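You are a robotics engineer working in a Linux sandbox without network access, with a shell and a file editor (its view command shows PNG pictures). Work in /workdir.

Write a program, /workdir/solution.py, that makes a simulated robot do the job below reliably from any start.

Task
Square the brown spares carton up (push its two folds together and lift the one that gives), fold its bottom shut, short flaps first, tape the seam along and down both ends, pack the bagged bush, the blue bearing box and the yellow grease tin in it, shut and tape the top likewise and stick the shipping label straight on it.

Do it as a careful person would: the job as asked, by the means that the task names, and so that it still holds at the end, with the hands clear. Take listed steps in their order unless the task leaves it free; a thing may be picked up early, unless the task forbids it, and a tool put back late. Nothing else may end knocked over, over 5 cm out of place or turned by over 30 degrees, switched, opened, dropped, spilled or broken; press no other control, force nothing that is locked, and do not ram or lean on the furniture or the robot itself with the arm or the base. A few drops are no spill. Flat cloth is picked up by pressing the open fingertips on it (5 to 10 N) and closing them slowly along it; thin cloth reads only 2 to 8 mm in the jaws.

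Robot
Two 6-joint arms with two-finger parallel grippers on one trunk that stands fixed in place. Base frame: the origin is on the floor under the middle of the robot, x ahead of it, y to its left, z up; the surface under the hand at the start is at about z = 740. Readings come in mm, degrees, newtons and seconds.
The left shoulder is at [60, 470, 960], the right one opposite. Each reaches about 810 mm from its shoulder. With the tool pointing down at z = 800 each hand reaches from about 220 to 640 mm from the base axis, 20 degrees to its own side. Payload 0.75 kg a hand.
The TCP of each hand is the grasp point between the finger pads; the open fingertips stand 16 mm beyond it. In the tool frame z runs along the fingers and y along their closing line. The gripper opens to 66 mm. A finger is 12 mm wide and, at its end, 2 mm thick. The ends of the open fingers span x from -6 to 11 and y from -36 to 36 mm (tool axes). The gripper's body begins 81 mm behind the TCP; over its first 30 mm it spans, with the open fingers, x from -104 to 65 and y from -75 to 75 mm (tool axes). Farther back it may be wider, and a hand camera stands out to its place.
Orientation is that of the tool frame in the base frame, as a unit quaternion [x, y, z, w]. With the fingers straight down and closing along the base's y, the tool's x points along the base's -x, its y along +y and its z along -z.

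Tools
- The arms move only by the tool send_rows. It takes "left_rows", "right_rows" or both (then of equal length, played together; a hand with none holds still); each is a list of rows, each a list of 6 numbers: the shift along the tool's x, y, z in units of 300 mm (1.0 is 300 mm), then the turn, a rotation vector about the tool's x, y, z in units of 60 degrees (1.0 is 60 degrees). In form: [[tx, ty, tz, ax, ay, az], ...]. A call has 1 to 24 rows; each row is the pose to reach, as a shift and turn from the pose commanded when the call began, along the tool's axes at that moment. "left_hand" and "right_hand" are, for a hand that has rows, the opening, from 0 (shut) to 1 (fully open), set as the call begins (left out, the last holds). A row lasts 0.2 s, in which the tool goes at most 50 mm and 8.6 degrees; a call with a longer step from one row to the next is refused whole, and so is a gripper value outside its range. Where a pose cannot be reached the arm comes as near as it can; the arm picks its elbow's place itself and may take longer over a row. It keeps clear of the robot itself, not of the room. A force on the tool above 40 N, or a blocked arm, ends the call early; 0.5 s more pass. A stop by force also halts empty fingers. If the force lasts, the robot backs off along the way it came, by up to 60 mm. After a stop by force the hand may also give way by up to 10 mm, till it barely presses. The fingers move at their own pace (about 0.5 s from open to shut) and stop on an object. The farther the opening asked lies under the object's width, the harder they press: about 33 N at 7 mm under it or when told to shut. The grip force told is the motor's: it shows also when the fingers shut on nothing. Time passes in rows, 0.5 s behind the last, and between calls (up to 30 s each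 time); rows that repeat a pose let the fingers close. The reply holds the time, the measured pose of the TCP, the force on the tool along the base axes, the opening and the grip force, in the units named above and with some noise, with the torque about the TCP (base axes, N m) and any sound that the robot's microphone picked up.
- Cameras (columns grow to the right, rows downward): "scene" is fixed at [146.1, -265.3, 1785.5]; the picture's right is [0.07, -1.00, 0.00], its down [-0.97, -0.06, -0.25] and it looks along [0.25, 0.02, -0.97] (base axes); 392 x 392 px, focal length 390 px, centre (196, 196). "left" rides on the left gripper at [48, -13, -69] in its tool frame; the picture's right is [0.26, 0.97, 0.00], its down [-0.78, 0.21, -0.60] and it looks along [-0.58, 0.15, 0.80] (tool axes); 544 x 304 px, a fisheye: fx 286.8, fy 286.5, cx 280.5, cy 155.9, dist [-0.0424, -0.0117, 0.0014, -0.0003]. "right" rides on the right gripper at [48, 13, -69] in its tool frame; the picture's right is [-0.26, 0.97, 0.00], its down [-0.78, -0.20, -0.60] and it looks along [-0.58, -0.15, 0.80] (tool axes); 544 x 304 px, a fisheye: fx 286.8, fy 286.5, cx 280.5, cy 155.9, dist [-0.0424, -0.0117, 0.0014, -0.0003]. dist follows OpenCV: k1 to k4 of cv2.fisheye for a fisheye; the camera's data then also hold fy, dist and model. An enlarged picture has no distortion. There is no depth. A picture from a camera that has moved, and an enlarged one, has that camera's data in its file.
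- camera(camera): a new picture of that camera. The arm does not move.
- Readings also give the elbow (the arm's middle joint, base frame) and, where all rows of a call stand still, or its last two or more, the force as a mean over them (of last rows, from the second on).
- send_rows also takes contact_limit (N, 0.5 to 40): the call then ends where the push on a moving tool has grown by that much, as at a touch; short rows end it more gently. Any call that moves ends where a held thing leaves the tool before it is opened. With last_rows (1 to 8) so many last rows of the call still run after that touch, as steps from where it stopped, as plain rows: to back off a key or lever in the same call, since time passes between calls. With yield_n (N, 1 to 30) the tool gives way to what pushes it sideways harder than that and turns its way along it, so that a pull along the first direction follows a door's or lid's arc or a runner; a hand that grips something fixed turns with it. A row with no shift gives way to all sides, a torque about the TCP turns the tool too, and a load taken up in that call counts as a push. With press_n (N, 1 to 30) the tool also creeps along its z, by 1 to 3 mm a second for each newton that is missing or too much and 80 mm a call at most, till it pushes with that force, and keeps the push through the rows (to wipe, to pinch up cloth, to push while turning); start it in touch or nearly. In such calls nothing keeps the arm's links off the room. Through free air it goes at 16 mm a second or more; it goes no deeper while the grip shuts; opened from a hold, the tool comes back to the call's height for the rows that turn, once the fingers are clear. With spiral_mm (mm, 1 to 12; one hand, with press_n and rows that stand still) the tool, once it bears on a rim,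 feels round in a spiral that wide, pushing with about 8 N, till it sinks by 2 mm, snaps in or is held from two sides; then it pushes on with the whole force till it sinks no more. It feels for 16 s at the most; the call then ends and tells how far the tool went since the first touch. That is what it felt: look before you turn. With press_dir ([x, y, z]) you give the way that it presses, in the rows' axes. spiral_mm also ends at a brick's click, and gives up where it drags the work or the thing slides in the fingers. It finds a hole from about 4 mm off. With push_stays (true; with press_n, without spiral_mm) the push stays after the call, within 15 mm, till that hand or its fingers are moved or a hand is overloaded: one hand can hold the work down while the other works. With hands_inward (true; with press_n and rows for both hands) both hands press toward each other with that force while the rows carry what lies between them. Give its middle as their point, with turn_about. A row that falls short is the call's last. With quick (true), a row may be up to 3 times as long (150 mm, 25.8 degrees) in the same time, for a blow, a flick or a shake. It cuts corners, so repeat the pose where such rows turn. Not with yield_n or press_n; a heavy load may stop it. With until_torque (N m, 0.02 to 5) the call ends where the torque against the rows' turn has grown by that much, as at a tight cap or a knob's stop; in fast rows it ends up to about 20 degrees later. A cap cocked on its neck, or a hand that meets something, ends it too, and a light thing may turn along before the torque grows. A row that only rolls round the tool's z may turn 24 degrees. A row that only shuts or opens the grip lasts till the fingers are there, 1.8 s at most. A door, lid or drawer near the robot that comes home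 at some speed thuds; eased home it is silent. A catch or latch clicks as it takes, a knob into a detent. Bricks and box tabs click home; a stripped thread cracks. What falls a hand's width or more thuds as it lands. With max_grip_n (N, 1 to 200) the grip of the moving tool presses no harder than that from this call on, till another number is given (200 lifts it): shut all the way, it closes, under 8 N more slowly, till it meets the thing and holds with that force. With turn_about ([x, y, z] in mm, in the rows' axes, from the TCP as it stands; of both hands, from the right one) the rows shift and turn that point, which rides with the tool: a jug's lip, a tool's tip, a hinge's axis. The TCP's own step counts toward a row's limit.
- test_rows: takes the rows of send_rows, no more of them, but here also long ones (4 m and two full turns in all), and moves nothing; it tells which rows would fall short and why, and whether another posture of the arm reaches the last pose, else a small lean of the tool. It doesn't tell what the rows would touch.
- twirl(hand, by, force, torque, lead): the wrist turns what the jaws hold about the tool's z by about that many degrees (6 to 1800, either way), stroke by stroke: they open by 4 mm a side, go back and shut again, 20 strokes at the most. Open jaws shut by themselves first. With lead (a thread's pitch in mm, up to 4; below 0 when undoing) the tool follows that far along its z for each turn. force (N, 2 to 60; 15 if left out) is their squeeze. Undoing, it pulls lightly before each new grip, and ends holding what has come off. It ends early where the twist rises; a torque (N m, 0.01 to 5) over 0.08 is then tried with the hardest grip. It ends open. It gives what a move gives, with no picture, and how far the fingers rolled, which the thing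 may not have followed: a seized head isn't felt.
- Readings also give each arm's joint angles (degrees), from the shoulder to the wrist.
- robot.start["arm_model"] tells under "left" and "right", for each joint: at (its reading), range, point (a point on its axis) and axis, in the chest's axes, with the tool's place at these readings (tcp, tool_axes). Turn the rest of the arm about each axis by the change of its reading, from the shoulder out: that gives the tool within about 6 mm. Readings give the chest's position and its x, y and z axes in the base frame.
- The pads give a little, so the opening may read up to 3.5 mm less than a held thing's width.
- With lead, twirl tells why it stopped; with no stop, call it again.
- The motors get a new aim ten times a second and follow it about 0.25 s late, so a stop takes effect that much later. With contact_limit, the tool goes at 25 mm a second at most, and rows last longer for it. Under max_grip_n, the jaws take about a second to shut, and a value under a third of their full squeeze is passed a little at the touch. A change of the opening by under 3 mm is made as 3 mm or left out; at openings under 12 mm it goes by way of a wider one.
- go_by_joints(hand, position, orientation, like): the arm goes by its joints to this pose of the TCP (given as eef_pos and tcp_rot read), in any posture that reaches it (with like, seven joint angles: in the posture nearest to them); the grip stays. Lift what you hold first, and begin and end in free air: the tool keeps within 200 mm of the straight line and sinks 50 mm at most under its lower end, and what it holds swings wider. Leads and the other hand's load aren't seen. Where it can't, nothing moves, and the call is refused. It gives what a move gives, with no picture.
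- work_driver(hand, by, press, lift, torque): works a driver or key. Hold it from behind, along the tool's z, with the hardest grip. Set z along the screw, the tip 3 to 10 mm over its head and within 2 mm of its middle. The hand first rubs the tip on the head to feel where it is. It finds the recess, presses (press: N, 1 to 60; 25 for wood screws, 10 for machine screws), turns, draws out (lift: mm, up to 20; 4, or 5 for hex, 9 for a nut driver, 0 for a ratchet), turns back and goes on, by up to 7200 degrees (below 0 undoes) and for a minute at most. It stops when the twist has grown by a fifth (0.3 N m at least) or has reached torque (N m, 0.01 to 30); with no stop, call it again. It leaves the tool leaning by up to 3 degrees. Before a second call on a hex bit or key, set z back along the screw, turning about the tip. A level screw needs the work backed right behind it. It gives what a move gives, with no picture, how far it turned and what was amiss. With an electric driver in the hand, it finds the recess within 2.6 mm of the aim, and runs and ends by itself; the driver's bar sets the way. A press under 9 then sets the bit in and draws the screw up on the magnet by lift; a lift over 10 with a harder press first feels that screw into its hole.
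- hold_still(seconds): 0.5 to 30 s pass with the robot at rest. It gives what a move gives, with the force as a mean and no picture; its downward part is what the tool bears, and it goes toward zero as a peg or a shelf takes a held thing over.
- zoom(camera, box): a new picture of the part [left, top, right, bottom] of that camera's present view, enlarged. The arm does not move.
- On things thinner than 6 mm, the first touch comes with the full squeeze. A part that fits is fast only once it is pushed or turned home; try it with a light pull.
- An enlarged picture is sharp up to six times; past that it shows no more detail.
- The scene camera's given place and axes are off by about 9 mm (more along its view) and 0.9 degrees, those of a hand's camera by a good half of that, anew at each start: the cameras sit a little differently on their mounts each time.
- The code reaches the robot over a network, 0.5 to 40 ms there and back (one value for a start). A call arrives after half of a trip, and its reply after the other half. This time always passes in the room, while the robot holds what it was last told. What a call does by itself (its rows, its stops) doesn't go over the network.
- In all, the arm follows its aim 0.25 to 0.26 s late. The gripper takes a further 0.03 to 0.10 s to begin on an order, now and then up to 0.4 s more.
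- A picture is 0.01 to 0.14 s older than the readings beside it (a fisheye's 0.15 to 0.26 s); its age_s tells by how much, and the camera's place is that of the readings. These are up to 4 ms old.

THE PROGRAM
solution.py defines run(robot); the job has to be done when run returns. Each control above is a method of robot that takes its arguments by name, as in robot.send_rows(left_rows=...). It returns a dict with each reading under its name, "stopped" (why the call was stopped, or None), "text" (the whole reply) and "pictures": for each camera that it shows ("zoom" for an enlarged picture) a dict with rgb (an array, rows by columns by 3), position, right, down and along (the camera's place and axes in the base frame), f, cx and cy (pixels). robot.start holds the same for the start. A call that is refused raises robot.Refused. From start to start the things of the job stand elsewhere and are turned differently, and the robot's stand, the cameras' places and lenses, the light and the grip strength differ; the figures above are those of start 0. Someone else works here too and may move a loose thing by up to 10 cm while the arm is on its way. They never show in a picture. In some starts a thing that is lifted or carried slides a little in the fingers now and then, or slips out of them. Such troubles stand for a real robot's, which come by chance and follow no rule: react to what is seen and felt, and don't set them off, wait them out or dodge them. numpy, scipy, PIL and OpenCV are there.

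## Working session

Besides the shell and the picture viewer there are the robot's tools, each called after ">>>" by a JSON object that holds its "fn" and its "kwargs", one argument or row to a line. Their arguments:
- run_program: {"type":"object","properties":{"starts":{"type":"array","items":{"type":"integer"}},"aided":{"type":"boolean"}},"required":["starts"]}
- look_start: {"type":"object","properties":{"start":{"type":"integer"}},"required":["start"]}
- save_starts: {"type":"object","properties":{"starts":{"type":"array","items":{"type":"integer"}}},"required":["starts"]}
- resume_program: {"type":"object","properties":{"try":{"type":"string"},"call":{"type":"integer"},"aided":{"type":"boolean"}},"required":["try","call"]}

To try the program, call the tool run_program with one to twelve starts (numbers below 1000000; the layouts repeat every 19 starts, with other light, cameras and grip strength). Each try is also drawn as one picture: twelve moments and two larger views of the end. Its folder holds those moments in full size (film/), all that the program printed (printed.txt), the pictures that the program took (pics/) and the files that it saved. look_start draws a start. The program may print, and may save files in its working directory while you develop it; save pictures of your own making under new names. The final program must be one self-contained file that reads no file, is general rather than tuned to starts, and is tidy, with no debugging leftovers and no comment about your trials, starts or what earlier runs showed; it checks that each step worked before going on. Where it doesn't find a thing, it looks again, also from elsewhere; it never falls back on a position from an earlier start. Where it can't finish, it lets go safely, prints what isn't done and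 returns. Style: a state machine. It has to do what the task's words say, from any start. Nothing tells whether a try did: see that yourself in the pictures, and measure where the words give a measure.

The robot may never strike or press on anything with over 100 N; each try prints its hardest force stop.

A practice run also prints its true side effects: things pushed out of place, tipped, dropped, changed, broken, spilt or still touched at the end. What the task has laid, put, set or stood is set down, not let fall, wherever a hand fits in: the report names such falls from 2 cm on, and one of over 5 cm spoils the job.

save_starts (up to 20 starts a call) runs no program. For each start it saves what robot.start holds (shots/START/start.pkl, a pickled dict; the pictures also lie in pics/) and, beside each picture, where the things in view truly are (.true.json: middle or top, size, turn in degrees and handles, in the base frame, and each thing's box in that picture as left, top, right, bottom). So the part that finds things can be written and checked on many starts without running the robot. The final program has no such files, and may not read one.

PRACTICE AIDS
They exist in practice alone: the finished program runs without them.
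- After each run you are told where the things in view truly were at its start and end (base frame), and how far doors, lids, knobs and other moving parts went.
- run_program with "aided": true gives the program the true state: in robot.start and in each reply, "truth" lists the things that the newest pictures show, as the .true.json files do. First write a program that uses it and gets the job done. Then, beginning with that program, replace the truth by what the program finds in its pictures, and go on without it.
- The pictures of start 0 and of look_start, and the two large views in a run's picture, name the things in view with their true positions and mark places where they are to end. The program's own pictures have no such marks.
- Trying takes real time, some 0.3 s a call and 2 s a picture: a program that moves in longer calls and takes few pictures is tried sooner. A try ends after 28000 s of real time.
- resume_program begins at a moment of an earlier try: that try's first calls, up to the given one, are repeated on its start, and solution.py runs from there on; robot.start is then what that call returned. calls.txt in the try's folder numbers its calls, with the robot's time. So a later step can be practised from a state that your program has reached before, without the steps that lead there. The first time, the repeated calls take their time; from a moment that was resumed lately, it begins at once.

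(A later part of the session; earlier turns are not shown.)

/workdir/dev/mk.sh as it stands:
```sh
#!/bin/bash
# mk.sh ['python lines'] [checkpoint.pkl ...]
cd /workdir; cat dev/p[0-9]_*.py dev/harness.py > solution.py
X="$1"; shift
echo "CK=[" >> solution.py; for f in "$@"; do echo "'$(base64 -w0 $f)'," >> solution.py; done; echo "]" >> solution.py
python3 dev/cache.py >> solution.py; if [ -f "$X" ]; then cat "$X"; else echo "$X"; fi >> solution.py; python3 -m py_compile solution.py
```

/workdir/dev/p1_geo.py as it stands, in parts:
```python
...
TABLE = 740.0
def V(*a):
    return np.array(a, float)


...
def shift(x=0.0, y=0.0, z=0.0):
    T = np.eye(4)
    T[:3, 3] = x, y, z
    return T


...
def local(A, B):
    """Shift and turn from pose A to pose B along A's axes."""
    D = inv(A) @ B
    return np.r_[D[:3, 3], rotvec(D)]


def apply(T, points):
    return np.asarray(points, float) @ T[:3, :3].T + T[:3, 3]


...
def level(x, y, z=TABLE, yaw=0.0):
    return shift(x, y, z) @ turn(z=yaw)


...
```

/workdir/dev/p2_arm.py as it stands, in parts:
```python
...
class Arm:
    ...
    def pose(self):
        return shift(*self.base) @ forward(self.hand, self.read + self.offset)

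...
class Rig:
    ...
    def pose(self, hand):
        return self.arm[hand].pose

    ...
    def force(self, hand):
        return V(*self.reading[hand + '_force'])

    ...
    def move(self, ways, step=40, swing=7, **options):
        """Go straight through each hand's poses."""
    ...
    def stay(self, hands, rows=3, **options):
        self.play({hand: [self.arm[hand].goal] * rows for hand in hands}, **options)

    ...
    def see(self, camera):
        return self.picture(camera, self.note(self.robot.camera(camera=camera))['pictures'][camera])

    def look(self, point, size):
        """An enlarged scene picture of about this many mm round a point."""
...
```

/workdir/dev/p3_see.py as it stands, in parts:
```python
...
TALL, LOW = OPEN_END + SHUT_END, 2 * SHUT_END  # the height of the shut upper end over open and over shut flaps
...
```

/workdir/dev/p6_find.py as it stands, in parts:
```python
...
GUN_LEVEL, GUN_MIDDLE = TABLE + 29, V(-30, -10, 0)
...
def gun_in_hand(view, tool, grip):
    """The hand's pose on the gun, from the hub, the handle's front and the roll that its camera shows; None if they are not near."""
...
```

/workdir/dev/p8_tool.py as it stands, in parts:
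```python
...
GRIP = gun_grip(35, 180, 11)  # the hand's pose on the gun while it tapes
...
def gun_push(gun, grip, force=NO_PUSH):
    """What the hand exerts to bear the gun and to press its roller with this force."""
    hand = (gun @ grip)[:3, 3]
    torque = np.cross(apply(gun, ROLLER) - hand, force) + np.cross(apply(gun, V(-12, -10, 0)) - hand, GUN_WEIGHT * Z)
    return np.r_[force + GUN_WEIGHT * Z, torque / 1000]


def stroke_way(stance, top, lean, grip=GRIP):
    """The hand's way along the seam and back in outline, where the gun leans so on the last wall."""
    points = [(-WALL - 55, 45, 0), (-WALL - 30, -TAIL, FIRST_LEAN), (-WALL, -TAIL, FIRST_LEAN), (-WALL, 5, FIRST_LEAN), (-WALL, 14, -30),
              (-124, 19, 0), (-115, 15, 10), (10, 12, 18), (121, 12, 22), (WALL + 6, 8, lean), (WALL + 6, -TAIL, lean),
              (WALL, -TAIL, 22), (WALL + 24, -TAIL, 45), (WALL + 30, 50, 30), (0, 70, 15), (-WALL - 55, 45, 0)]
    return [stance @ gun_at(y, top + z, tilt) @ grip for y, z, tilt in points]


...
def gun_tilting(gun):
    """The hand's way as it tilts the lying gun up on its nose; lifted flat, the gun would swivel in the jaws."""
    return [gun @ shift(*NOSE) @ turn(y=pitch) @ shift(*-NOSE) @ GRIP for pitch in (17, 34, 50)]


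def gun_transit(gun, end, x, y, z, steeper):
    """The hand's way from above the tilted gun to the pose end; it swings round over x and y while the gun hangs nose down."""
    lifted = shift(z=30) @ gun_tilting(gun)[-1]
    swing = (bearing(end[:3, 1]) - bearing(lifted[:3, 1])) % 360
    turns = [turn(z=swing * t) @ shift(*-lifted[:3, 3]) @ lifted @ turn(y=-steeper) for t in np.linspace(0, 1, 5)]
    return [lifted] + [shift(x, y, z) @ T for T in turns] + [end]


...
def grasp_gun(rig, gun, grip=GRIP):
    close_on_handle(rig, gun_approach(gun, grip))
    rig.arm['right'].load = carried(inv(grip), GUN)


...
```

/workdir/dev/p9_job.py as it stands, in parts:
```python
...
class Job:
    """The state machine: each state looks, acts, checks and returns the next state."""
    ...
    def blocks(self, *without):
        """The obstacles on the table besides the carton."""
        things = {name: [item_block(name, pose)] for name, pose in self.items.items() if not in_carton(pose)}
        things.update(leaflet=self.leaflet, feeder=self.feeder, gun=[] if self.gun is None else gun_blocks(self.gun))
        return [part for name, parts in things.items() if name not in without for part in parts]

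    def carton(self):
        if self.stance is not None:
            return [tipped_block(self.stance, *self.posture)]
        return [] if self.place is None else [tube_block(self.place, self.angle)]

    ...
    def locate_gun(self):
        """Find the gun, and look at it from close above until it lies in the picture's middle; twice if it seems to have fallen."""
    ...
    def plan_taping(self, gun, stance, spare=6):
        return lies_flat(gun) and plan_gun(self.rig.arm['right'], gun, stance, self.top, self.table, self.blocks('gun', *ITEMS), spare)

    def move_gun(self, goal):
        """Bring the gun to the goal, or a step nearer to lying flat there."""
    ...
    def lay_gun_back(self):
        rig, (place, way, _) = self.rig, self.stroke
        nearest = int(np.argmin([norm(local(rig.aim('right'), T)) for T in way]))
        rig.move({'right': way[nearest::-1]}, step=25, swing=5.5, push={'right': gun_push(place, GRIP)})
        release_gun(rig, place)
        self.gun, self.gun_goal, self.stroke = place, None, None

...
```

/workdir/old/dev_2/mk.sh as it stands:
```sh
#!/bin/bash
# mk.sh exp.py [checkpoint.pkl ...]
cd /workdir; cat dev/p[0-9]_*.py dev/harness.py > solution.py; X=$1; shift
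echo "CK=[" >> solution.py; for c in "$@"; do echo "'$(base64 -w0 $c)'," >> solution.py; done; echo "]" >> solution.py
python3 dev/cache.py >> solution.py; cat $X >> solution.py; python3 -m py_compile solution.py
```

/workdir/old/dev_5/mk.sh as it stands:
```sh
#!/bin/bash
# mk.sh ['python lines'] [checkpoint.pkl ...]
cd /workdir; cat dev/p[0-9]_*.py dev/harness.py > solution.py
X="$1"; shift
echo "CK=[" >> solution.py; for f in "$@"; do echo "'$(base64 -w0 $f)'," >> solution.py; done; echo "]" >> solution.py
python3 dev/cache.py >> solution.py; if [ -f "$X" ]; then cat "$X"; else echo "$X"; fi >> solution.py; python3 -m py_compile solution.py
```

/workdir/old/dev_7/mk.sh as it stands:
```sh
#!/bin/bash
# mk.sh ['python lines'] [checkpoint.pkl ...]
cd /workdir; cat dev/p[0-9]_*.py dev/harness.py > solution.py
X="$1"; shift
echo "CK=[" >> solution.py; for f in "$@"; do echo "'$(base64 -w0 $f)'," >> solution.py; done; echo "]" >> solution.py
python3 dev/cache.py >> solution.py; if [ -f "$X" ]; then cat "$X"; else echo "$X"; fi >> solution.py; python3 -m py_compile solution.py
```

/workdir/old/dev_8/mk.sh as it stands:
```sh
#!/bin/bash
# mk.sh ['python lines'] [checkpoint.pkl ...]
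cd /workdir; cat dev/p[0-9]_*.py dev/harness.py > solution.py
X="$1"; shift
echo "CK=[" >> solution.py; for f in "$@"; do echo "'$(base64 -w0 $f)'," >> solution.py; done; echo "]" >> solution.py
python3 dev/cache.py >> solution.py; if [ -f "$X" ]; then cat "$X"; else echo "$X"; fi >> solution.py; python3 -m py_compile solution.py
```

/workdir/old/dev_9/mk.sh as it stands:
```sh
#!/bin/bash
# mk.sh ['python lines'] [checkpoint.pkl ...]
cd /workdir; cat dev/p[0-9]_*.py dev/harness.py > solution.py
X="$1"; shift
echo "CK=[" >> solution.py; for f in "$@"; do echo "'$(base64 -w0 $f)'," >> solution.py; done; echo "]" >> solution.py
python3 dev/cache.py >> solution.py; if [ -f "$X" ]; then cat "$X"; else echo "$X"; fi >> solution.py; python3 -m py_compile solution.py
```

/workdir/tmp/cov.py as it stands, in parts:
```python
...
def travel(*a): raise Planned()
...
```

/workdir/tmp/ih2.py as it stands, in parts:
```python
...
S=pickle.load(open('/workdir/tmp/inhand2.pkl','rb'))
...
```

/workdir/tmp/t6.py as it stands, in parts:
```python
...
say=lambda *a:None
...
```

>>> {"fn": "run_program", "kwargs": {
  "starts": [34,1],
  "aided": true
}}

```text
start 34: the program ran to its end; ended at 391 s after 202 calls; force stops 0; side effects: none; picture: runs/096_start34/film.png
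truly, at the start (base frame, mm): brown spares carton middle [320.0, -45.0, 742.0], turned -90.0 degrees; bagged bush middle [311.0, 337.0, 760.0], turned 94.0 degrees; brown spares carton inside top [275.0, -45.0, 828.0], turned -90.0 degrees; blue bearing box middle [373.0, 262.0, 751.0], turned -104.0 degrees; yellow grease tin middle [337.0, 143.0, 755.0], turned -172.0 degrees; shipping label middle [450.0, 180.0, 815.0], turned -90.0 degrees; brown spares carton left wall middle [320.0, -10.0, 749.0], turned to 2.0 degrees (shut 90.0, open 0.0); brown spares carton left top flap middle [410.0, -10.0, 749.0], turned to 0.0 degrees (shut 90.0, open 0.0); label feeder middle [476.0, 180.0, 777.0], turned -90.0 degrees; brown spares carton front top flap middle [414.0, -45.0, 742.0], turned to 0.0 degrees (shut 90.0, open 0.0); brown spares carton left bottom flap middle [230.0, -10.0, 749.0], turned to 0.0 degrees (shut 90.0, open 0.0); brown spares carton front bottom flap middle [226.0, -45.0, 742.0], turned to 0.0 degrees (shut 90.0, open 0.0); brown spares carton back wall middle [320.0, -215.0, 752.0], turned to 178.0 degrees (shut 90.0, open 0.0); brown spares carton back top flap middle [414.0, -215.0, 752.0], turned to 0.0 degrees (shut 90.0, open 0.0); brown spares carton back bottom flap middle [226.0, -215.0, 752.0], turned to 0.0 degrees (shut 90.0, open 0.0); carton leaflet middle [709.0, -150.0, 873.0], turned -90.0 degrees
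truly, at the end (base frame, mm): brown spares carton middle [320.0, -45.0, 742.0], turned -90.0 degrees; bagged bush middle [311.0, 337.0, 760.0], turned 94.0 degrees; brown spares carton inside top [275.0, -45.0, 828.0], turned -90.0 degrees; blue bearing box middle [373.0, 262.0, 751.0], turned -104.0 degrees; yellow grease tin middle [337.0, 143.0, 755.0], turned -172.0 degrees; shipping label middle [450.0, 180.0, 815.0], turned -90.0 degrees; cross divider middle [385.0, 718.0, 768.0], turned 0.0 degrees; green tote tag middle [220.0, 755.0, 783.0], turned -90.0 degrees; cross divider middle [385.0, 766.0, 768.0], turned 0.0 degrees; divider stand middle [333.0, 790.0, 753.0], turned -90.0 degrees; red tape gun middle [453.0, -577.0, 769.0], turned 9.0 degrees
truly, parts that move: brown spares carton left wall turns from 90 (shut) to 0 (open) degrees: 2 at the start, 2 to 2 on the way, 2 at the end; brown spares carton left top flap turns from 90 (shut) to 0 (open) degrees: 0 at the start, 0 to 0 on the way, 0 at the end; brown spares carton front top flap turns from 90 (shut) to 0 (open) degrees: 0 at the start, 0 to 0 on the way, 0 at the end; brown spares carton left bottom flap turns from 90 (shut) to 0 (open) degrees: 0 at the start, 0 to 0 on the way, 0 at the end; brown spares carton front bottom flap turns from 90 (shut) to 0 (open) degrees: 0 at the start, 0 to 0 on the way, 0 at the end; brown spares carton back wall turns from 90 (shut) to 0 (open) degrees: 178 at the start, 178 to 178 on the way, 178 at the end; brown spares carton back top flap turns from 90 (shut) to 0 (open) degrees: 0 at the start, 0 to 0 on the way, 0 at the end; brown spares carton back bottom flap turns from 90 (shut) to 0 (open) degrees: 0 at the start, 0 to 0 on the way, 0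 at the end
Not done: square the carton; shut and tape its bottom; pack the bagged bush; pack the blue bearing box; pack the yellow grease tin; shut and tape its top; stick the label on

start 1: the program ran to its end; ended at 357 s after 178 calls; force stops 0; side effects: none; picture: runs/096_start1/film.png
truly, at the start (base frame, mm): bagged bush middle [269.0, 177.0, 760.0], turned 1.0 degrees; brown spares carton inside top [365.0, -146.0, 828.0], turned -111.0 degrees; blue bearing box middle [232.0, -16.0, 751.0], turned -180.0 degrees; yellow grease tin middle [282.0, 89.0, 755.0], turned -171.0 degrees; shipping label middle [418.0, 45.0, 815.0], turned -91.0 degrees; brown spares carton left wall middle [419.0, -129.0, 749.0], turned to 2.0 degrees (shut 90.0, open 0.0); brown spares carton front bottom flap middle [319.0, -129.0, 742.0], turned to 0.0 degrees (shut 90.0, open 0.0); brown spares carton left bottom flap middle [335.0, -97.0, 749.0], turned to 0.0 degrees (shut 90.0, open 0.0); brown spares carton back wall middle [347.0, -321.0, 752.0], turned to 178.0 degrees (shut 90.0, open 0.0); brown spares carton left top flap middle [503.0, -161.0, 749.0], turned to 0.0 degrees (shut 90.0, open 0.0); brown spares carton front top flap middle [495.0, -195.0, 742.0], turned to 0.0 degrees (shut 90.0, open 0.0); brown spares carton back bottom flap middle [259.0, -288.0, 752.0], turned to 0.0 degrees (shut 90.0, open 0.0); label feeder middle [444.0, 45.0, 777.0], turned -91.0 degrees; brown spares carton back top flap middle [435.0, -354.0, 752.0], turned to 0.0 degrees (shut 90.0, open 0.0); carton leaflet middle [727.0, -214.0, 873.0], turned -86.0 degrees
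truly, at the end (base frame, mm): bagged bush middle [269.0, 177.0, 760.0], turned 1.0 degrees; brown spares carton inside top [365.0, -146.0, 828.0], turned -111.0 degrees; blue bearing box middle [232.0, -16.0, 751.0], turned -180.0 degrees; yellow grease tin middle [282.0, 89.0, 755.0], turned -171.0 degrees; shipping label middle [418.0, 45.0, 815.0], turned -91.0 degrees; green tote tag middle [270.0, 605.0, 783.0], turned -90.0 degrees; cross divider middle [435.0, 568.0, 768.0], turned 0.0 degrees; cross divider middle [435.0, 616.0, 768.0], turned 0.0 degrees; divider stand middle [383.0, 640.0, 753.0], turned -90.0 degrees; cross divider middle [435.0, 664.0, 768.0], turned 0.0 degrees; red tape gun middle [443.0, -648.0, 769.0], turned 5.0 degrees
truly, parts that move: brown spares carton left wall turns from 90 (shut) to 0 (open) degrees: 2 at the start, 2 to 2 on the way, 2 at the end; brown spares carton front bottom flap turns from 90 (shut) to 0 (open) degrees: 0 at the start, 0 to 0 on the way, 0 at the end; brown spares carton left bottom flap turns from 90 (shut) to 0 (open) degrees: 0 at the start, 0 to 0 on the way, 0 at the end; brown spares carton back wall turns from 90 (shut) to 0 (open) degrees: 178 at the start, 178 to 178 on the way, 178 at the end; brown spares carton left top flap turns from 90 (shut) to 0 (open) degrees: 0 at the start, 0 to 0 on the way, 0 at the end; brown spares carton front top flap turns from 90 (shut) to 0 (open) degrees: 0 at the start, 0 to 0 on the way, 0 at the end; brown spares carton back bottom flap turns from 90 (shut) to 0 (open) degrees: 0 at the start, 0 to 0 on the way, 0 at the end; brown spares carton back top flap turns from 90 (shut) to 0 (open) degrees: 0 at the start, 0 to 0 on the way, 0 at the end
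Not done: square the carton; shut and tape its bottom; pack the bagged bush; pack the blue bearing box; pack the yellow grease tin; shut and tape its top; stick the label on
```

```bash
cd /workdir; grep -h "VARIANT\|TROUBLE\|GUN " runs/096_start*/log.txt | cut -c1-150
```

```text
   GUN [ 470. -627.] 8 err [-0.5  0.5 -0.4]
   GUN [ 470. -627.] 8 err [-0.5  0.5 -0.4]
VARIANT 25 (360, -600, 1030, 25) shut -0 tilt 4 end 3 [-2.1 -2.5  0.6  0.6  3.6  1.3] 25.1
   GUN [ 471. -628.] 7 err [-0.3  0.4  0. ]
VARIANT 0 (360, -600, 1030, 25) shut -0 tilt 6 end 8 [-1.2  0.3  1.9  0.7  8.6  0.2] 24.8
   GUN [ 472. -629.] 6 err [ 0.1 -0.  -0.5]
VARIANT 25 (360, -600, 1030, 25) shut -0 tilt 5 end 7 [-1.  -0.3  1.8  0.3  7.9  0.4] 24.9
   GUN [ 475. -630.] 6 err [-0.3  1.1 -0.1]
VARIANT 12 (360, -600, 1030, 25) shut -0 tilt 3 end 5 [-1.3  0.2  1.7  0.6  6.3  0.4] 25.0
   GUN [ 477. -632.] 6 err [ 0.1  0.  -0.1]
VARIANT 25 (360, -600, 1030, 25) shut -0 tilt 4 end 5 [-2.1 -0.5 -0.   0.6  5.3  0.5] 25.3
   GUN [ 479. -633.] 5 err [ 0.4  0.3 -0.5]
VARIANT 25 (360, -600, 1030, 25) shut -0 tilt 5 end 6 [-1.4  0.   0.9  0.6  6.9  0.3] 24.7
   GUN [ 385. -447.] 9 err [ 1.   2.8 -0.7]
   GUN [ 458. -561.] 9 err [ 4.5  4.3 -1. ]
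VARIANT 25 (360, -550, 1030, 25) shut 1 tilt 4 end 7 [ 1.9  0.2  1.7  0.1  8.9 -0.1] 21.7
   GUN [ 464. -560.] 9 err [ 4.9  4.1 -1. ]
VARIANT 0 (360, -550, 1030, 25) shut 1 tilt 5 end 8 [ 1.3  0.4  2.1  0.2 11.5  0.2] 21.6
   GUN [ 469. -559.] 9 err [ 3.7  4.7 -0.4]
VARIANT 25 (360, -550, 1030, 25) shut 1 tilt 4 end 6 [ 1.4  0.3  1.3  0.3  8.2 -0.1] 21.9
   GUN [ 476. -558.] 9 err [ 4.5  5.3 -0.5]
VARIANT 12 (360, -550, 1030, 25) shut 1 tilt 3 end 6 [ 0.9 -0.2  1.5  0.2  8.6  0.3] 22.5
   GUN [ 481. -558.] 8 err [ 4.3  4.8 -0.6]
VARIANT 25 (360, -550, 1030, 25) shut 1 tilt 3 end 6 [0.9 0.4 1.1 0.4 7.7 0.1] 21.9
   GUN [ 487. -557.] 8 err [ 4.1  4.6 -0.8]
VARIANT 25 (360, -550, 1030, 25) shut 1 tilt 5 end 7 [ 0.7 -1.1  1.5  0.2  8.4  0.2] 22.4
```

```bash
cd /workdir; cat tmp/ih2.py | cut -c1-220; grep -n "^GUN_" dev/p6_find.py | cut -c1-250; grep -n "def robust_fit" -A22 dev/p3_see.py; grep -n "def outline" -A28 dev/p3_see.py;  grep -n "def misses" -A22 dev/p3_see.py
```

```text
import os; os.environ['OMP_NUM_THREADS']='1'
exec(open('/workdir/dev/lib.py').read())
S=pickle.load(open('/workdir/tmp/inhand2.pkl','rb'))
def err(s,grip):
    G=s[3]@inv(grip); a=apply(inv(G),s[5])-V(-38,-10,0); b=apply(inv(G),s[6])-V(-131.4,-27,0)
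    return a+(a-b)*1.5
def total(s,grip): return -err(s,grip)[2]+s[8]
NOSE_SHAPE=np.vstack([apply(shift(*ROLLER),drum_faces(12.3,-24,24)),V([[[20,-49,-24],[104,-47.7,-24],[104,-47.7,24],[20,-49,24]]])[0]])
def drawz(s,g,rays=()):
    v=load(s[4]); G=s[3]@inv(g); c=v.project(apply(G,V(80,-45,0))); n=v.rgb.shape[0]
    yy,xx=np.mgrid[0:n:1.,0:n:1.]; R=v.rays(np.dstack([xx,yy]).reshape(-1,2)+.5)
    im=cv2.resize(v.rgb[:,:,::-1],None,fx=2,fy=2)
    m=v.misses(R,G,NOSE_SHAPE).reshape(n,n)
    for p in crossings(m,np.abs(m)<5,5000): im[min(int(p[1]*2),2*n-1),min(int(p[0]*2),2*n-1)]=(255,255,0)
    for p in v.project(apply(v.pose,np.reshape(rays,(-1,3))*100)): cv2.circle(im,(int(p[0]*2),int(p[1]*2)),1,(0,0,255),-1)
    im=cv2.getRectSubPix(im,(300,300),tuple(2*c)); cv2.putText(im,'%s %d %.0f'%(s[0][-7:],s[1],total(s,g)),(3,14),0,0.5,(255,0,255),2); return im
def mont(ims,cols=6):
    ims=ims+[ims[0]*0]*(-len(ims)%cols); cv2.imwrite('/workdir/tmp/a.png',np.vstack([np.hstack(ims[i:i+cols]) for i in range(0,len(ims),cols)]))
14:GUN_LEVEL, GUN_MIDDLE = TABLE + 29, V(-30, -10, 0)
15:GUN_HUB, GUN_ROLL = drum_faces(35.8, 23.4, 24.2), drum_faces(53.1, -24, 24.6)
16:GUN_BAR = box_faces((-189, -37.5, -14), (-61.3, -16.5, 13.5))
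17:GUN_RED = {True: np.vstack([GUN_HUB, GUN_BAR]), False: np.vstack([-GUN_HUB, GUN_BAR])}  # as seen from above, or not
18:GUN_HANDLE = V(-125, -27, 0)
20:GUN_RESTS = [shift(z=z) @ turn(y=-pitch) @ turn(x=roll) for z, pitch, roll in ((29, 0, 0), (29.4, 3.8, 180), (53, 21.2, -90), (59.4, 6.7, 90))]
157:def robust_fit(misses, spread, widest=16.0):
158-    """Parameters of about this spread that make most misses (px) vanish; their covariance; the share that fits."""
159-    x, spread = np.zeros(len(spread)), np.asarray(spread, float)
160-    for scale in np.geomspace(widest, 0.5, 6):
161-        for _ in range(6):
162-            e, J = slopes(lambda v: misses(v * spread), x)
163-            weight = 60 / max(len(e), 1) / (scale ** 2 + e ** 2)
164-            H = J.T @ (J * weight[:, None]) + np.eye(len(x))
165-            change = np.linalg.solve(H, J.T @ (weight * e) + x)
166-            x = x - change
167-            if np.abs(J @ change).max(initial=0) < 0.15 * scale:
168-                break
169-    return x * spread, inv(H) * np.outer(spread, spread), np.sum(np.abs(e) < 1.2) / max(len(e), 1)
170-
171-
172-# ---------------------------------------------------------------- the carton's shape
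173-
174-LENGTH, WIDTH, CARD, FLAP = 240.0, 170.0, 3.7, 86.0
175-HALF_HEIGHT = (46.8, 50.8)  # of the short and of the long walls
176-END, BACK = LENGTH / 2 + CARD, WIDTH / 2 + CARD  # from the middle to the outer face of a short and of a long wall
177-OPEN_END, SHUT_END = HALF_HEIGHT[1] + FLAP, HALF_HEIGHT[1] + CARD  # from the middle to an open and to a shut end
178-TALL, LOW = OPEN_END + SHUT_END, 2 * SHUT_END  # the height of the shut upper end over open and over shut flaps
179-OPEN = (0,) * 4  # the folds of an open end's flaps
105:    def outline(self, colours, ground=(), most=300):
106-        """Rays to the places where these colours meet those of the ground, or any other."""
107-        thing = opened(self.mask(*colours))
108-        ground = opened(self.mask(*ground)) if ground else ~ndimage.binary_fill_holes(thing)
109-        thing, ground = (cv2.GaussianBlur(mask.astype(np.float32), (0, 0), 1.5) for mask in (thing, ground))
110-        return self.rays(crossings(thing - ground, (thing > 0.08) & (ground > 0.08), most))
111-
112-    def card_outline(self, most=400):
113-        """Rays to the places where card meets the mat."""
114-        near = grown(opened(self.mask('card')), 7) & grown(opened(self.mask('mat')), 7)
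115-        return self.rays(crossings(self.image[..., 0] - 1.33 * self.image[..., 1], near, most))
116-
117-    def misses(self, rays, pose, quads):
118-        """Pixels by which each ray misses the outline of the quads at this pose."""
119-        return outside(rays, apply(inv(self.pose) @ pose, quads)) * self.f[0]
120-
121-
122-def grid(frame, length, width, step):
123-    """Points in rows and columns on the frame's xy plane."""
124-    x, y = np.mgrid[-length / 2:length / 2 + 1e-6:step, -width / 2:width / 2 + 1e-6:step]
125-    return apply(frame, np.dstack([x, y, 0 * x]))
126-
127-
128-def patches(mask):
129-    """The mask's connected parts, the largest first."""
130-    labels, count = ndimage.label(mask)
131-    return [labels == i + 1 for i in np.argsort(-np.bincount(labels.ravel())[1:])[:8]]
132-
133-
117:    def misses(self, rays, pose, quads):
118-        """Pixels by which each ray misses the outline of the quads at this pose."""
119-        return outside(rays, apply(inv(self.pose) @ pose, quads)) * self.f[0]
120-
121-
122-def grid(frame, length, width, step):
123-    """Points in rows and columns on the frame's xy plane."""
124-    x, y = np.mgrid[-length / 2:length / 2 + 1e-6:step, -width / 2:width / 2 + 1e-6:step]
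125-    return apply(frame, np.dstack([x, y, 0 * x]))
126-
127-
128-def patches(mask):
129-    """The mask's connected parts, the largest first."""
130-    labels, count = ndimage.label(mask)
131-    return [labels == i + 1 for i in np.argsort(-np.bincount(labels.ravel())[1:])[:8]]
132-
133-
134-def rectangle(points):
135-    """Middle, size and turn (within 45 degrees) of the least rectangle round points in a plane."""
136-    middle, size, yaw = cv2.minAreaRect(points[:, :2].astype(np.float32))
137-    return V(*middle), V(*size)[::1 if abs(wrap(yaw, 180)) <= 45 else -1], wrap(yaw, 90)
138-
139-
```

```bash
cd /workdir; cat tmp/ih.py | cut -c1-260 | head -20; cat > tmp/t7.py <<'EOF'
exec(open('/workdir/tmp/ih2.py').read())
print(S[0][:3], len(S[0]))
ims=[]
for s in S:
    if s[0][-7:] in ('tart135','start34') and '094' in s[0]: ims.append(cv2.imread(s[2].replace('.pkl','.png')))
ims=ims[:1]+ims[1:2]+ims[4:6]
cv2.imwrite('/workdir/tmp/a.png',np.vstack([np.hstack(ims[:2]),np.hstack(ims[2:4])]))
EOF
python3 tmp/t7.py
```

```text
exec(open('/workdir/dev/lib.py').read())
S=pickle.load(open('/workdir/tmp/inhand.pkl','rb'))
def view_of(s):
    v=View.__new__(View); v.__dict__.update(s[2]); return v
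def err(s,grip):
    G=s[3]@inv(grip); a=apply(inv(G),s[5])-V(-38,-10,0); b=apply(inv(G),s[6])-V(-131.4,-27,0)
    return a,b,a+(a-b)*1.5
def draw(s,grip,rays=(),shapes=None,pose=None):
    v=view_of(s); im=cv2.resize(v.rgb[:,:,::-1],None,fx=1.5,fy=1.5); im=np.clip(im.astype(float)*1.4,0,255).astype(np.uint8)
    yy,xx=np.mgrid[0:304:1.,0:544:1.]; R=v.rays(np.dstack([xx,yy]).reshape(-1,2)+.5)
    for sh,col in shapes or ((GUN_HUB,(0,255,0)),(GUN_ROLL,(255,255,0)),(box_faces((-189, -37.5, -14), (-61.3, -16.5, 13.5)),(255,0,255))):
        m=v.misses(R,s[3]@inv(grip) if pose is None else pose,sh).reshape(304,544)
        for p in crossings(m,np.abs(m)<5,5000): im[min(int(p[1]*1.5),455),min(int(p[0]*1.5),815)]=col
    for r in rays:
        for p in v.project(apply(v.pose,r*100)): cv2.circle(im,(int(p[0]*1.5),int(p[1]*1.5)),1,(0,255,255),-1)
    cv2.putText(im,'%s %d'%s[:2],(5,440),0,0.6,(255,0,255),2)
    return im
('070_start0', 184, 'runs/070_start0/v186r.pkl') 10
```

View /workdir/tmp/a.png

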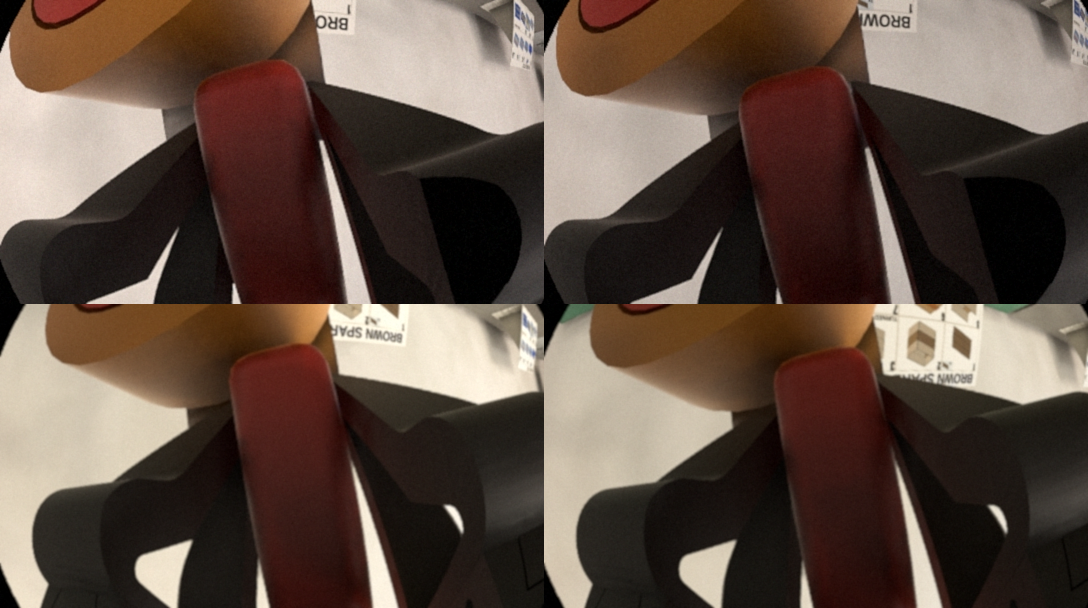

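```bash
cd /workdir; cat > tmp/x5.py <<'EOF'
DATA=[]
def gt(g):
    G=g.pose('right')@inv(GRIP); v=g.look(G[:3,3],400)
    t=[t for t in g.robot.fresh if 'gun' in t['name']]
    if not t: return None,'?'
    t=t[0]; a=apply(inv(G),V(*t['centre']))-V(-38,-10,0); b=apply(inv(G),V(*t['handles'][0]))-V(-131.4,-27,0)
    return (V(*t['centre']),V(*t['handles'][0])),'%.1f'%np.degrees(np.arctan2(b[2]-a[2],93.4))
def trial(job):
    g=job.rig; arm=g.arm['right']; stance=level(365,-185,TABLE,30)
    if not job.plan_taping(job.gun,stance):
        job.move_gun(level(450,-600,GUN_LEVEL,10))
    for sink in (8,0,8):
        job.locate_gun(); gun=job.gun
        lean,via,above=job.plan_taping(gun,stance,-30)
        travel(g,'right',above,job.blocks()+job.carton())
        grasp_gun(g,gun); g.see('right'); n1=g.robot.n; P1=g.pose('right'); t1,a=gt(g)
        way=gun_transit(gun,stroke_way(stance,TALL,lean)[0],*via); tilting=[shift(z=-sink*k)@T for k,T in zip((.4,.75,1),gun_tilting(gun))]
        g.move({'right': tilting}, step=12, swing=4, push={'right': gun_push(tilting[-1] @ inv(GRIP), GRIP)}); b=gt(g)[1]; F=g.force('right')
        g.move({'right': way}, step=25, swing=5.5, push={'right': gun_push(way[-1] @ inv(GRIP), GRIP)})
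        g.stay(['right'],1); H=gun_in_hand(g.see('right'),g.pose('right'),GRIP); n2=g.robot.n; t2,c=gt(g)
        say('VARIANT',sink,via,a,b,c,F,local(GRIP,H),g.reading['right_grasp_force'])
        DATA.append((n1,P1,t1,n2,g.pose('right'),t2,gun)); pickle.dump(DATA,open('data.pkl','wb'))
        job.stroke=(gun,way,lean); job.lay_gun_back()
Job.make_room=trial
EOF
dev/mk.sh tmp/x5.py
```

```text
(no output)
```

>>> {"fn": "run_program", "kwargs": {
  "starts": [34,135,8,29,1],
  "aided": true
}}

```text
start 34: the program ran to its end; ended at 218 s after 124 calls; force stops 0; side effects: none; picture: runs/097_start34/film.png
truly, at the start (base frame, mm): brown spares carton middle [320.0, -45.0, 742.0], turned -90.0 degrees; bagged bush middle [311.0, 337.0, 760.0], turned 94.0 degrees; brown spares carton inside top [275.0, -45.0, 828.0], turned -90.0 degrees; blue bearing box middle [373.0, 262.0, 751.0], turned -104.0 degrees; yellow grease tin middle [337.0, 143.0, 755.0], turned -172.0 degrees; shipping label middle [450.0, 180.0, 815.0], turned -90.0 degrees; brown spares carton left wall middle [320.0, -10.0, 749.0], turned to 2.0 degrees (shut 90.0, open 0.0); brown spares carton left top flap middle [410.0, -10.0, 749.0], turned to 0.0 degrees (shut 90.0, open 0.0); label feeder middle [476.0, 180.0, 777.0], turned -90.0 degrees; brown spares carton front top flap middle [414.0, -45.0, 742.0], turned to 0.0 degrees (shut 90.0, open 0.0); brown spares carton left bottom flap middle [230.0, -10.0, 749.0], turned to 0.0 degrees (shut 90.0, open 0.0); brown spares carton front bottom flap middle [226.0, -45.0, 742.0], turned to 0.0 degrees (shut 90.0, open 0.0); brown spares carton back wall middle [320.0, -215.0, 752.0], turned to 178.0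 degrees (shut 90.0, open 0.0); brown spares carton back top flap middle [414.0, -215.0, 752.0], turned to 0.0 degrees (shut 90.0, open 0.0); brown spares carton back bottom flap middle [226.0, -215.0, 752.0], turned to 0.0 degrees (shut 90.0, open 0.0); carton leaflet middle [709.0, -150.0, 873.0], turned -90.0 degrees
truly, at the end (base frame, mm): brown spares carton middle [320.0, -45.0, 742.0], turned -90.0 degrees; bagged bush middle [311.0, 337.0, 760.0], turned 94.0 degrees; brown spares carton inside top [275.0, -45.0, 828.0], turned -90.0 degrees; blue bearing box middle [373.0, 262.0, 751.0], turned -104.0 degrees; yellow grease tin middle [337.0, 143.0, 755.0], turned -172.0 degrees; shipping label middle [450.0, 180.0, 815.0], turned -90.0 degrees; cross divider middle [385.0, 718.0, 768.0], turned 0.0 degrees; green tote tag middle [220.0, 755.0, 783.0], turned -90.0 degrees; red tape gun middle [428.0, -624.0, 769.0], turned 8.0 degrees; cross divider middle [385.0, 766.0, 768.0], turned 0.0 degrees; divider stand middle [333.0, 790.0, 753.0], turned -90.0 degrees
truly, parts that move: brown spares carton left wall turns from 90 (shut) to 0 (open) degrees: 2 at the start, 2 to 2 on the way, 2 at the end; brown spares carton left top flap turns from 90 (shut) to 0 (open) degrees: 0 at the start, 0 to 0 on the way, 0 at the end; brown spares carton front top flap turns from 90 (shut) to 0 (open) degrees: 0 at the start, 0 to 0 on the way, 0 at the end; brown spares carton left bottom flap turns from 90 (shut) to 0 (open) degrees: 0 at the start, 0 to 0 on the way, 0 at the end; brown spares carton front bottom flap turns from 90 (shut) to 0 (open) degrees: 0 at the start, 0 to 0 on the way, 0 at the end; brown spares carton back wall turns from 90 (shut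) to 0 (open) degrees: 178 at the start, 178 to 178 on the way, 178 at the end; brown spares carton back top flap turns from 90 (shut) to 0 (open) degrees: 0 at the start, 0 to 0 on the way, 0 at the end; brown spares carton back bottom flap turns from 90 (shut) to 0 (open) degrees: 0 at the start, 0 to 0 on the way, 0 at the end
Not done: square the carton; shut and tape its bottom; pack the bagged bush; pack the blue bearing box; pack the yellow grease tin; shut and tape its top; stick the label on

start 135: the program ran to its end; ended at 212 s after 119 calls; force stops 0; side effects: none; picture: runs/097_start135/film.png
truly, at the start (base frame, mm): brown spares carton middle [354.0, -200.0, 742.0], turned -99.0 degrees; bagged bush middle [319.0, 103.0, 760.0], turned -63.0 degrees; brown spares carton inside top [310.0, -193.0, 828.0], turned -99.0 degrees; blue bearing box middle [318.0, 8.0, 751.0], turned -166.0 degrees; yellow grease tin middle [414.0, 170.0, 755.0], turned -103.0 degrees; shipping label middle [454.0, 10.0, 815.0], turned -93.0 degrees; brown spares carton back top flap middle [420.0, -383.0, 752.0], turned to 0.0 degrees (shut 90.0, open 0.0); carton leaflet middle [643.0, -319.0, 873.0], turned -91.0 degrees; brown spares carton back wall middle [327.0, -368.0, 752.0], turned to 178.0 degrees (shut 90.0, open 0.0); brown spares carton front top flap middle [446.0, -215.0, 742.0], turned to 0.0 degrees (shut 90.0, open 0.0); label feeder middle [480.0, 9.0, 777.0], turned -93.0 degrees; brown spares carton left top flap middle [448.0, -179.0, 749.0], turned to 0.0 degrees (shut 90.0, open 0.0); brown spares carton back bottom flap middle [234.0, -353.0, 752.0], turned to 0.0 degrees (shut 90.0, open 0.0); brown spares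 carton left wall middle [359.0, -165.0, 749.0], turned to 2.0 degrees (shut 90.0, open 0.0); red tape gun middle [351.0, -630.0, 769.0], turned -7.0 degrees; brown spares carton front bottom flap middle [261.0, -185.0, 742.0], turned to 0.0 degrees (shut 90.0, open 0.0)
truly, at the end (base frame, mm): brown spares carton middle [354.0, -200.0, 742.0], turned -99.0 degrees; bagged bush middle [319.0, 103.0, 760.0], turned -63.0 degrees; brown spares carton inside top [310.0, -193.0, 828.0], turned -99.0 degrees; blue bearing box middle [318.0, 8.0, 751.0], turned -166.0 degrees; yellow grease tin middle [414.0, 170.0, 755.0], turned -103.0 degrees; shipping label middle [454.0, 10.0, 815.0], turned -93.0 degrees; green tote tag middle [220.0, 605.0, 783.0], turned -90.0 degrees; cross divider middle [385.0, 568.0, 768.0], turned 0.0 degrees; cross divider middle [385.0, 616.0, 768.0], turned 0.0 degrees; divider stand middle [333.0, 640.0, 753.0], turned -90.0 degrees; cross divider middle [385.0, 664.0, 768.0], turned 0.0 degrees; red tape gun middle [422.0, -608.0, 769.0], turned 8.0 degrees
truly, parts that move: brown spares carton back top flap turns from 90 (shut) to 0 (open) degrees: 0 at the start, 0 to 0 on the way, 0 at the end; brown spares carton back wall turns from 90 (shut) to 0 (open) degrees: 178 at the start, 178 to 178 on the way, 178 at the end; brown spares carton front top flap turns from 90 (shut) to 0 (open) degrees: 0 at the start, 0 to 0 on the way, 0 at the end; brown spares carton left top flap turns from 90 (shut) to 0 (open) degrees: 0 at the start, 0 to 0 on the way, 0 at the end; brown spares carton back bottom flap turns from 90 (shut) to 0 (open) degrees: 0 at the start, 0 to 0 on the way, 0 at the end; brown spares carton left wall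 turns from 90 (shut) to 0 (open) degrees: 2 at the start, 2 to 2 on the way, 2 at the end; brown spares carton front bottom flap turns from 90 (shut) to 0 (open) degrees: 0 at the start, 0 to 0 on the way, 0 at the end; brown spares carton right wall turns from 90 (shut) to 0 (open) degrees: 2 at the start, 2 to 2 on the way, 2 at the end
Not done: square the carton; shut and tape its bottom; pack the bagged bush; pack the blue bearing box; pack the yellow grease tin; shut and tape its top; stick the label on

start 8: the program ran to its end; ended at 184 s after 104 calls; force stops 0; side effects: none; picture: runs/097_start8/film.png
truly, at the start (base frame, mm): brown spares carton middle [355.0, -274.0, 742.0], turned -77.0 degrees; bagged bush middle [329.0, 3.0, 760.0], turned -66.0 degrees; brown spares carton inside top [311.0, -284.0, 828.0], turned -77.0 degrees; blue bearing box middle [396.0, -95.0, 751.0], turned 105.0 degrees; yellow grease tin middle [284.0, 150.0, 755.0], turned -85.0 degrees; shipping label middle [486.0, 5.0, 815.0], turned -97.0 degrees; brown spares carton back wall middle [392.0, -440.0, 752.0], turned to 178.0 degrees (shut 90.0, open 0.0); brown spares carton back bottom flap middle [300.0, -460.0, 752.0], turned to 0.0 degrees (shut 90.0, open 0.0); brown spares carton back top flap middle [483.0, -419.0, 752.0], turned to 0.0 degrees (shut 90.0, open 0.0); brown spares carton left wall middle [347.0, -240.0, 749.0], turned to 2.0 degrees (shut 90.0, open 0.0); brown spares carton front bottom flap middle [263.0, -294.0, 742.0], turned to 0.0 degrees (shut 90.0, open 0.0); brown spares carton front top flap middle [446.0, -253.0, 742.0], turned to 0.0 degrees (shut 90.0, open 0.0); brown spares carton left bottom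 flap middle [259.0, -259.0, 749.0], turned to 0.0 degrees (shut 90.0, open 0.0); brown spares carton left top flap middle [435.0, -220.0, 749.0], turned to 0.0 degrees (shut 90.0, open 0.0); label feeder middle [512.0, 1.0, 777.0], turned -97.0 degrees; red tape gun middle [445.0, -677.0, 769.0], turned 24.0 degrees
truly, at the end (base frame, mm): brown spares carton middle [355.0, -274.0, 742.0], turned -77.0 degrees; bagged bush middle [329.0, 3.0, 760.0], turned -66.0 degrees; brown spares carton inside top [311.0, -284.0, 828.0], turned -77.0 degrees; blue bearing box middle [396.0, -95.0, 751.0], turned 105.0 degrees; yellow grease tin middle [284.0, 150.0, 755.0], turned -85.0 degrees; shipping label middle [486.0, 5.0, 815.0], turned -97.0 degrees; green tote tag middle [270.0, 555.0, 783.0], turned -90.0 degrees; cross divider middle [435.0, 518.0, 768.0], turned 0.0 degrees; cross divider middle [435.0, 566.0, 768.0], turned 0.0 degrees; divider stand middle [383.0, 590.0, 753.0], turned -90.0 degrees; cross divider middle [435.0, 614.0, 768.0], turned 0.0 degrees; brown spares carton right bottom flap middle [312.0, -494.0, 745.0], turned to -0.0 degrees (shut 90.0, open 0.0); brown spares carton back bottom flap middle [300.0, -460.0, 752.0], turned to 0.0 degrees (shut 90.0, open 0.0); red tape gun middle [449.0, -676.0, 769.0], turned 21.0 degrees
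truly, parts that move: brown spares carton back wall turns from 90 (shut) to 0 (open) degrees: 178 at the start, 178 to 178 on the way, 178 at the end; brown spares carton back bottom flap turns from 90 (shut) to 0 (open) degrees: 0 at the start, 0 to 0 on the way, 0 at the end; brown spares carton back top flap turns from 90 (shut) to 0 (open) degrees: 0 at the start, 0 to 0 on the way, 0 at the end; brown spares carton left wall turns from 90 (shut) to 0 (open) degrees: 2 at the start, 2 to 2 on the way, 2 at the end; brown spares carton front bottom flap turns from 90 (shut) to 0 (open) degrees: 0 at the start, 0 to 0 on the way, 0 at the end; brown spares carton front top flap turns from 90 (shut) to 0 (open) degrees: 0 at the start, 0 to 0 on the way, 0 at the end; brown spares carton left bottom flap turns from 90 (shut) to 0 (open) degrees: 0 at the start, 0 to 0 on the way, 0 at the end; brown spares carton left top flap turns from 90 (shut) to 0 (open) degrees: 0 at the start, 0 to 0 on the way, 0 at the end
Not done: square the carton; shut and tape its bottom; pack the bagged bush; pack the blue bearing box; pack the yellow grease tin; shut and tape its top; stick the label on

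start 29: the program ran to its end; ended at 205 s after 115 calls; force stops 0; side effects: none; picture: runs/097_start29/film.png
truly, at the start (base frame, mm): bagged bush middle [431.0, 41.0, 760.0], turned -36.0 degrees; brown spares carton inside top [425.0, -245.0, 828.0], turned -90.0 degrees; blue bearing box middle [551.0, 107.0, 751.0], turned -136.0 degrees; yellow grease tin middle [454.0, 125.0, 755.0], turned -27.0 degrees; shipping label middle [600.0, -20.0, 815.0], turned -90.0 degrees; green tote tag middle [370.0, 555.0, 783.0], turned -90.0 degrees; divider stand middle [483.0, 590.0, 753.0], turned -90.0 degrees; cross divider middle [535.0, 614.0, 768.0], turned 0.0 degrees; cross divider middle [535.0, 566.0, 768.0], turned 0.0 degrees; cross divider middle [535.0, 518.0, 768.0], turned 0.0 degrees; brown spares carton back wall middle [470.0, -415.0, 752.0], turned to 178.0 degrees (shut 90.0, open 0.0); brown spares carton back bottom flap middle [376.0, -415.0, 752.0], turned to 0.0 degrees (shut 90.0, open 0.0); brown spares carton back top flap middle [564.0, -415.0, 752.0], turned to 0.0 degrees (shut 90.0, open 0.0); brown spares carton front bottom flap middle [376.0, -245.0, 742.0], turned to 0.0 degrees (shut 90.0, open 0.0); brown spares carton left wall middle [470.0, -210.0, 749.0], turned to 2.0 degrees (shut 90.0, open 0.0); brown spares carton left bottom flap middle [380.0, -210.0, 749.0], turned to 0.0 degrees (shut 90.0, open 0.0)
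truly, at the end (base frame, mm): brown spares carton middle [470.0, -245.0, 742.0], turned -90.0 degrees; bagged bush middle [431.0, 41.0, 760.0], turned -36.0 degrees; brown spares carton inside top [425.0, -245.0, 828.0], turned -90.0 degrees; blue bearing box middle [551.0, 107.0, 751.0], turned -136.0 degrees; yellow grease tin middle [454.0, 125.0, 755.0], turned -27.0 degrees; shipping label middle [600.0, -20.0, 815.0], turned -90.0 degrees; green tote tag middle [370.0, 555.0, 783.0], turned -90.0 degrees; cross divider middle [535.0, 518.0, 768.0], turned 0.0 degrees; divider stand middle [483.0, 590.0, 753.0], turned -90.0 degrees; cross divider middle [535.0, 566.0, 768.0], turned 0.0 degrees; cross divider middle [535.0, 614.0, 768.0], turned 0.0 degrees
truly, parts that move: brown spares carton back wall turns from 90 (shut) to 0 (open) degrees: 178 at the start, 178 to 178 on the way, 178 at the end; brown spares carton back bottom flap turns from 90 (shut) to 0 (open) degrees: 0 at the start, 0 to 0 on the way, 0 at the end; brown spares carton back top flap turns from 90 (shut) to 0 (open) degrees: 0 at the start, 0 to 0 on the way, 0 at the end; brown spares carton front bottom flap turns from 90 (shut) to 0 (open) degrees: 0 at the start, 0 to 0 on the way, 0 at the end; brown spares carton left wall turns from 90 (shut) to 0 (open) degrees: 2 at the start, 2 to 2 on the way, 2 at the end; brown spares carton left bottom flap turns from 90 (shut) to 0 (open) degrees: 0 at the start, 0 to 0 on the way, 0 at the end; brown spares carton front top flap turns from 90 (shut) to 0 (open) degrees: 0 at the start, 0 to 0 on the way, 0 at the end; brown spares carton left top flap turns from 90 (shut) to 0 (open) degrees: 0 at the start, 0 to 0 on the way,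 0 at the end
Not done: square the carton; shut and tape its bottom; pack the bagged bush; pack the blue bearing box; pack the yellow grease tin; shut and tape its top; stick the label on

start 1: the program ran to its end; ended at 138 s after 78 calls; force stops 0; side effects: none; picture: runs/097_start1/film.png
truly, at the start (base frame, mm): bagged bush middle [269.0, 177.0, 760.0], turned 1.0 degrees; brown spares carton inside top [365.0, -146.0, 828.0], turned -111.0 degrees; blue bearing box middle [232.0, -16.0, 751.0], turned -180.0 degrees; yellow grease tin middle [282.0, 89.0, 755.0], turned -171.0 degrees; shipping label middle [418.0, 45.0, 815.0], turned -91.0 degrees; brown spares carton left wall middle [419.0, -129.0, 749.0], turned to 2.0 degrees (shut 90.0, open 0.0); brown spares carton front bottom flap middle [319.0, -129.0, 742.0], turned to 0.0 degrees (shut 90.0, open 0.0); brown spares carton left bottom flap middle [335.0, -97.0, 749.0], turned to 0.0 degrees (shut 90.0, open 0.0); brown spares carton back wall middle [347.0, -321.0, 752.0], turned to 178.0 degrees (shut 90.0, open 0.0); brown spares carton left top flap middle [503.0, -161.0, 749.0], turned to 0.0 degrees (shut 90.0, open 0.0); brown spares carton front top flap middle [495.0, -195.0, 742.0], turned to 0.0 degrees (shut 90.0, open 0.0); brown spares carton back bottom flap middle [259.0, -288.0, 752.0], turned to 0.0 degrees (shut 90.0, open 0.0); label feeder middle [444.0, 45.0, 777.0], turned -91.0 degrees; brown spares carton back top flap middle [435.0, -354.0, 752.0], turned to 0.0 degrees (shut 90.0, open 0.0); carton leaflet middle [727.0, -214.0, 873.0], turned -86.0 degrees
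truly, at the end (base frame, mm): bagged bush middle [269.0, 177.0, 760.0], turned 1.0 degrees; brown spares carton inside top [365.0, -146.0, 828.0], turned -111.0 degrees; blue bearing box middle [232.0, -16.0, 751.0], turned -180.0 degrees; yellow grease tin middle [282.0, 89.0, 755.0], turned -171.0 degrees; shipping label middle [418.0, 45.0, 815.0], turned -91.0 degrees; green tote tag middle [270.0, 605.0, 783.0], turned -90.0 degrees; cross divider middle [435.0, 568.0, 768.0], turned 0.0 degrees; cross divider middle [435.0, 616.0, 768.0], turned 0.0 degrees; divider stand middle [383.0, 640.0, 753.0], turned -90.0 degrees; cross divider middle [435.0, 664.0, 768.0], turned 0.0 degrees
truly, parts that move: brown spares carton left wall turns from 90 (shut) to 0 (open) degrees: 2 at the start, 2 to 2 on the way, 2 at the end; brown spares carton front bottom flap turns from 90 (shut) to 0 (open) degrees: 0 at the start, 0 to 0 on the way, 0 at the end; brown spares carton left bottom flap turns from 90 (shut) to 0 (open) degrees: 0 at the start, 0 to 0 on the way, 0 at the end; brown spares carton back wall turns from 90 (shut) to 0 (open) degrees: 178 at the start, 178 to 178 on the way, 178 at the end; brown spares carton left top flap turns from 90 (shut) to 0 (open) degrees: 0 at the start, 0 to 0 on the way, 0 at the end; brown spares carton front top flap turns from 90 (shut) to 0 (open) degrees: 0 at the start, 0 to 0 on the way, 0 at the end; brown spares carton back bottom flap turns from 90 (shut) to 0 (open) degrees: 0 at the start, 0 to 0 on the way, 0 at the end; brown spares carton back top flap turns from 90 (shut) to 0 (open) degrees: 0 at the start, 0 to 0 on the way, 0 at the end
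EXC
Not done: square the carton; shut and tape its bottom; pack the bagged bush; pack the blue bearing box; pack the yellow grease tin; shut and tape its top; stick the label on
```

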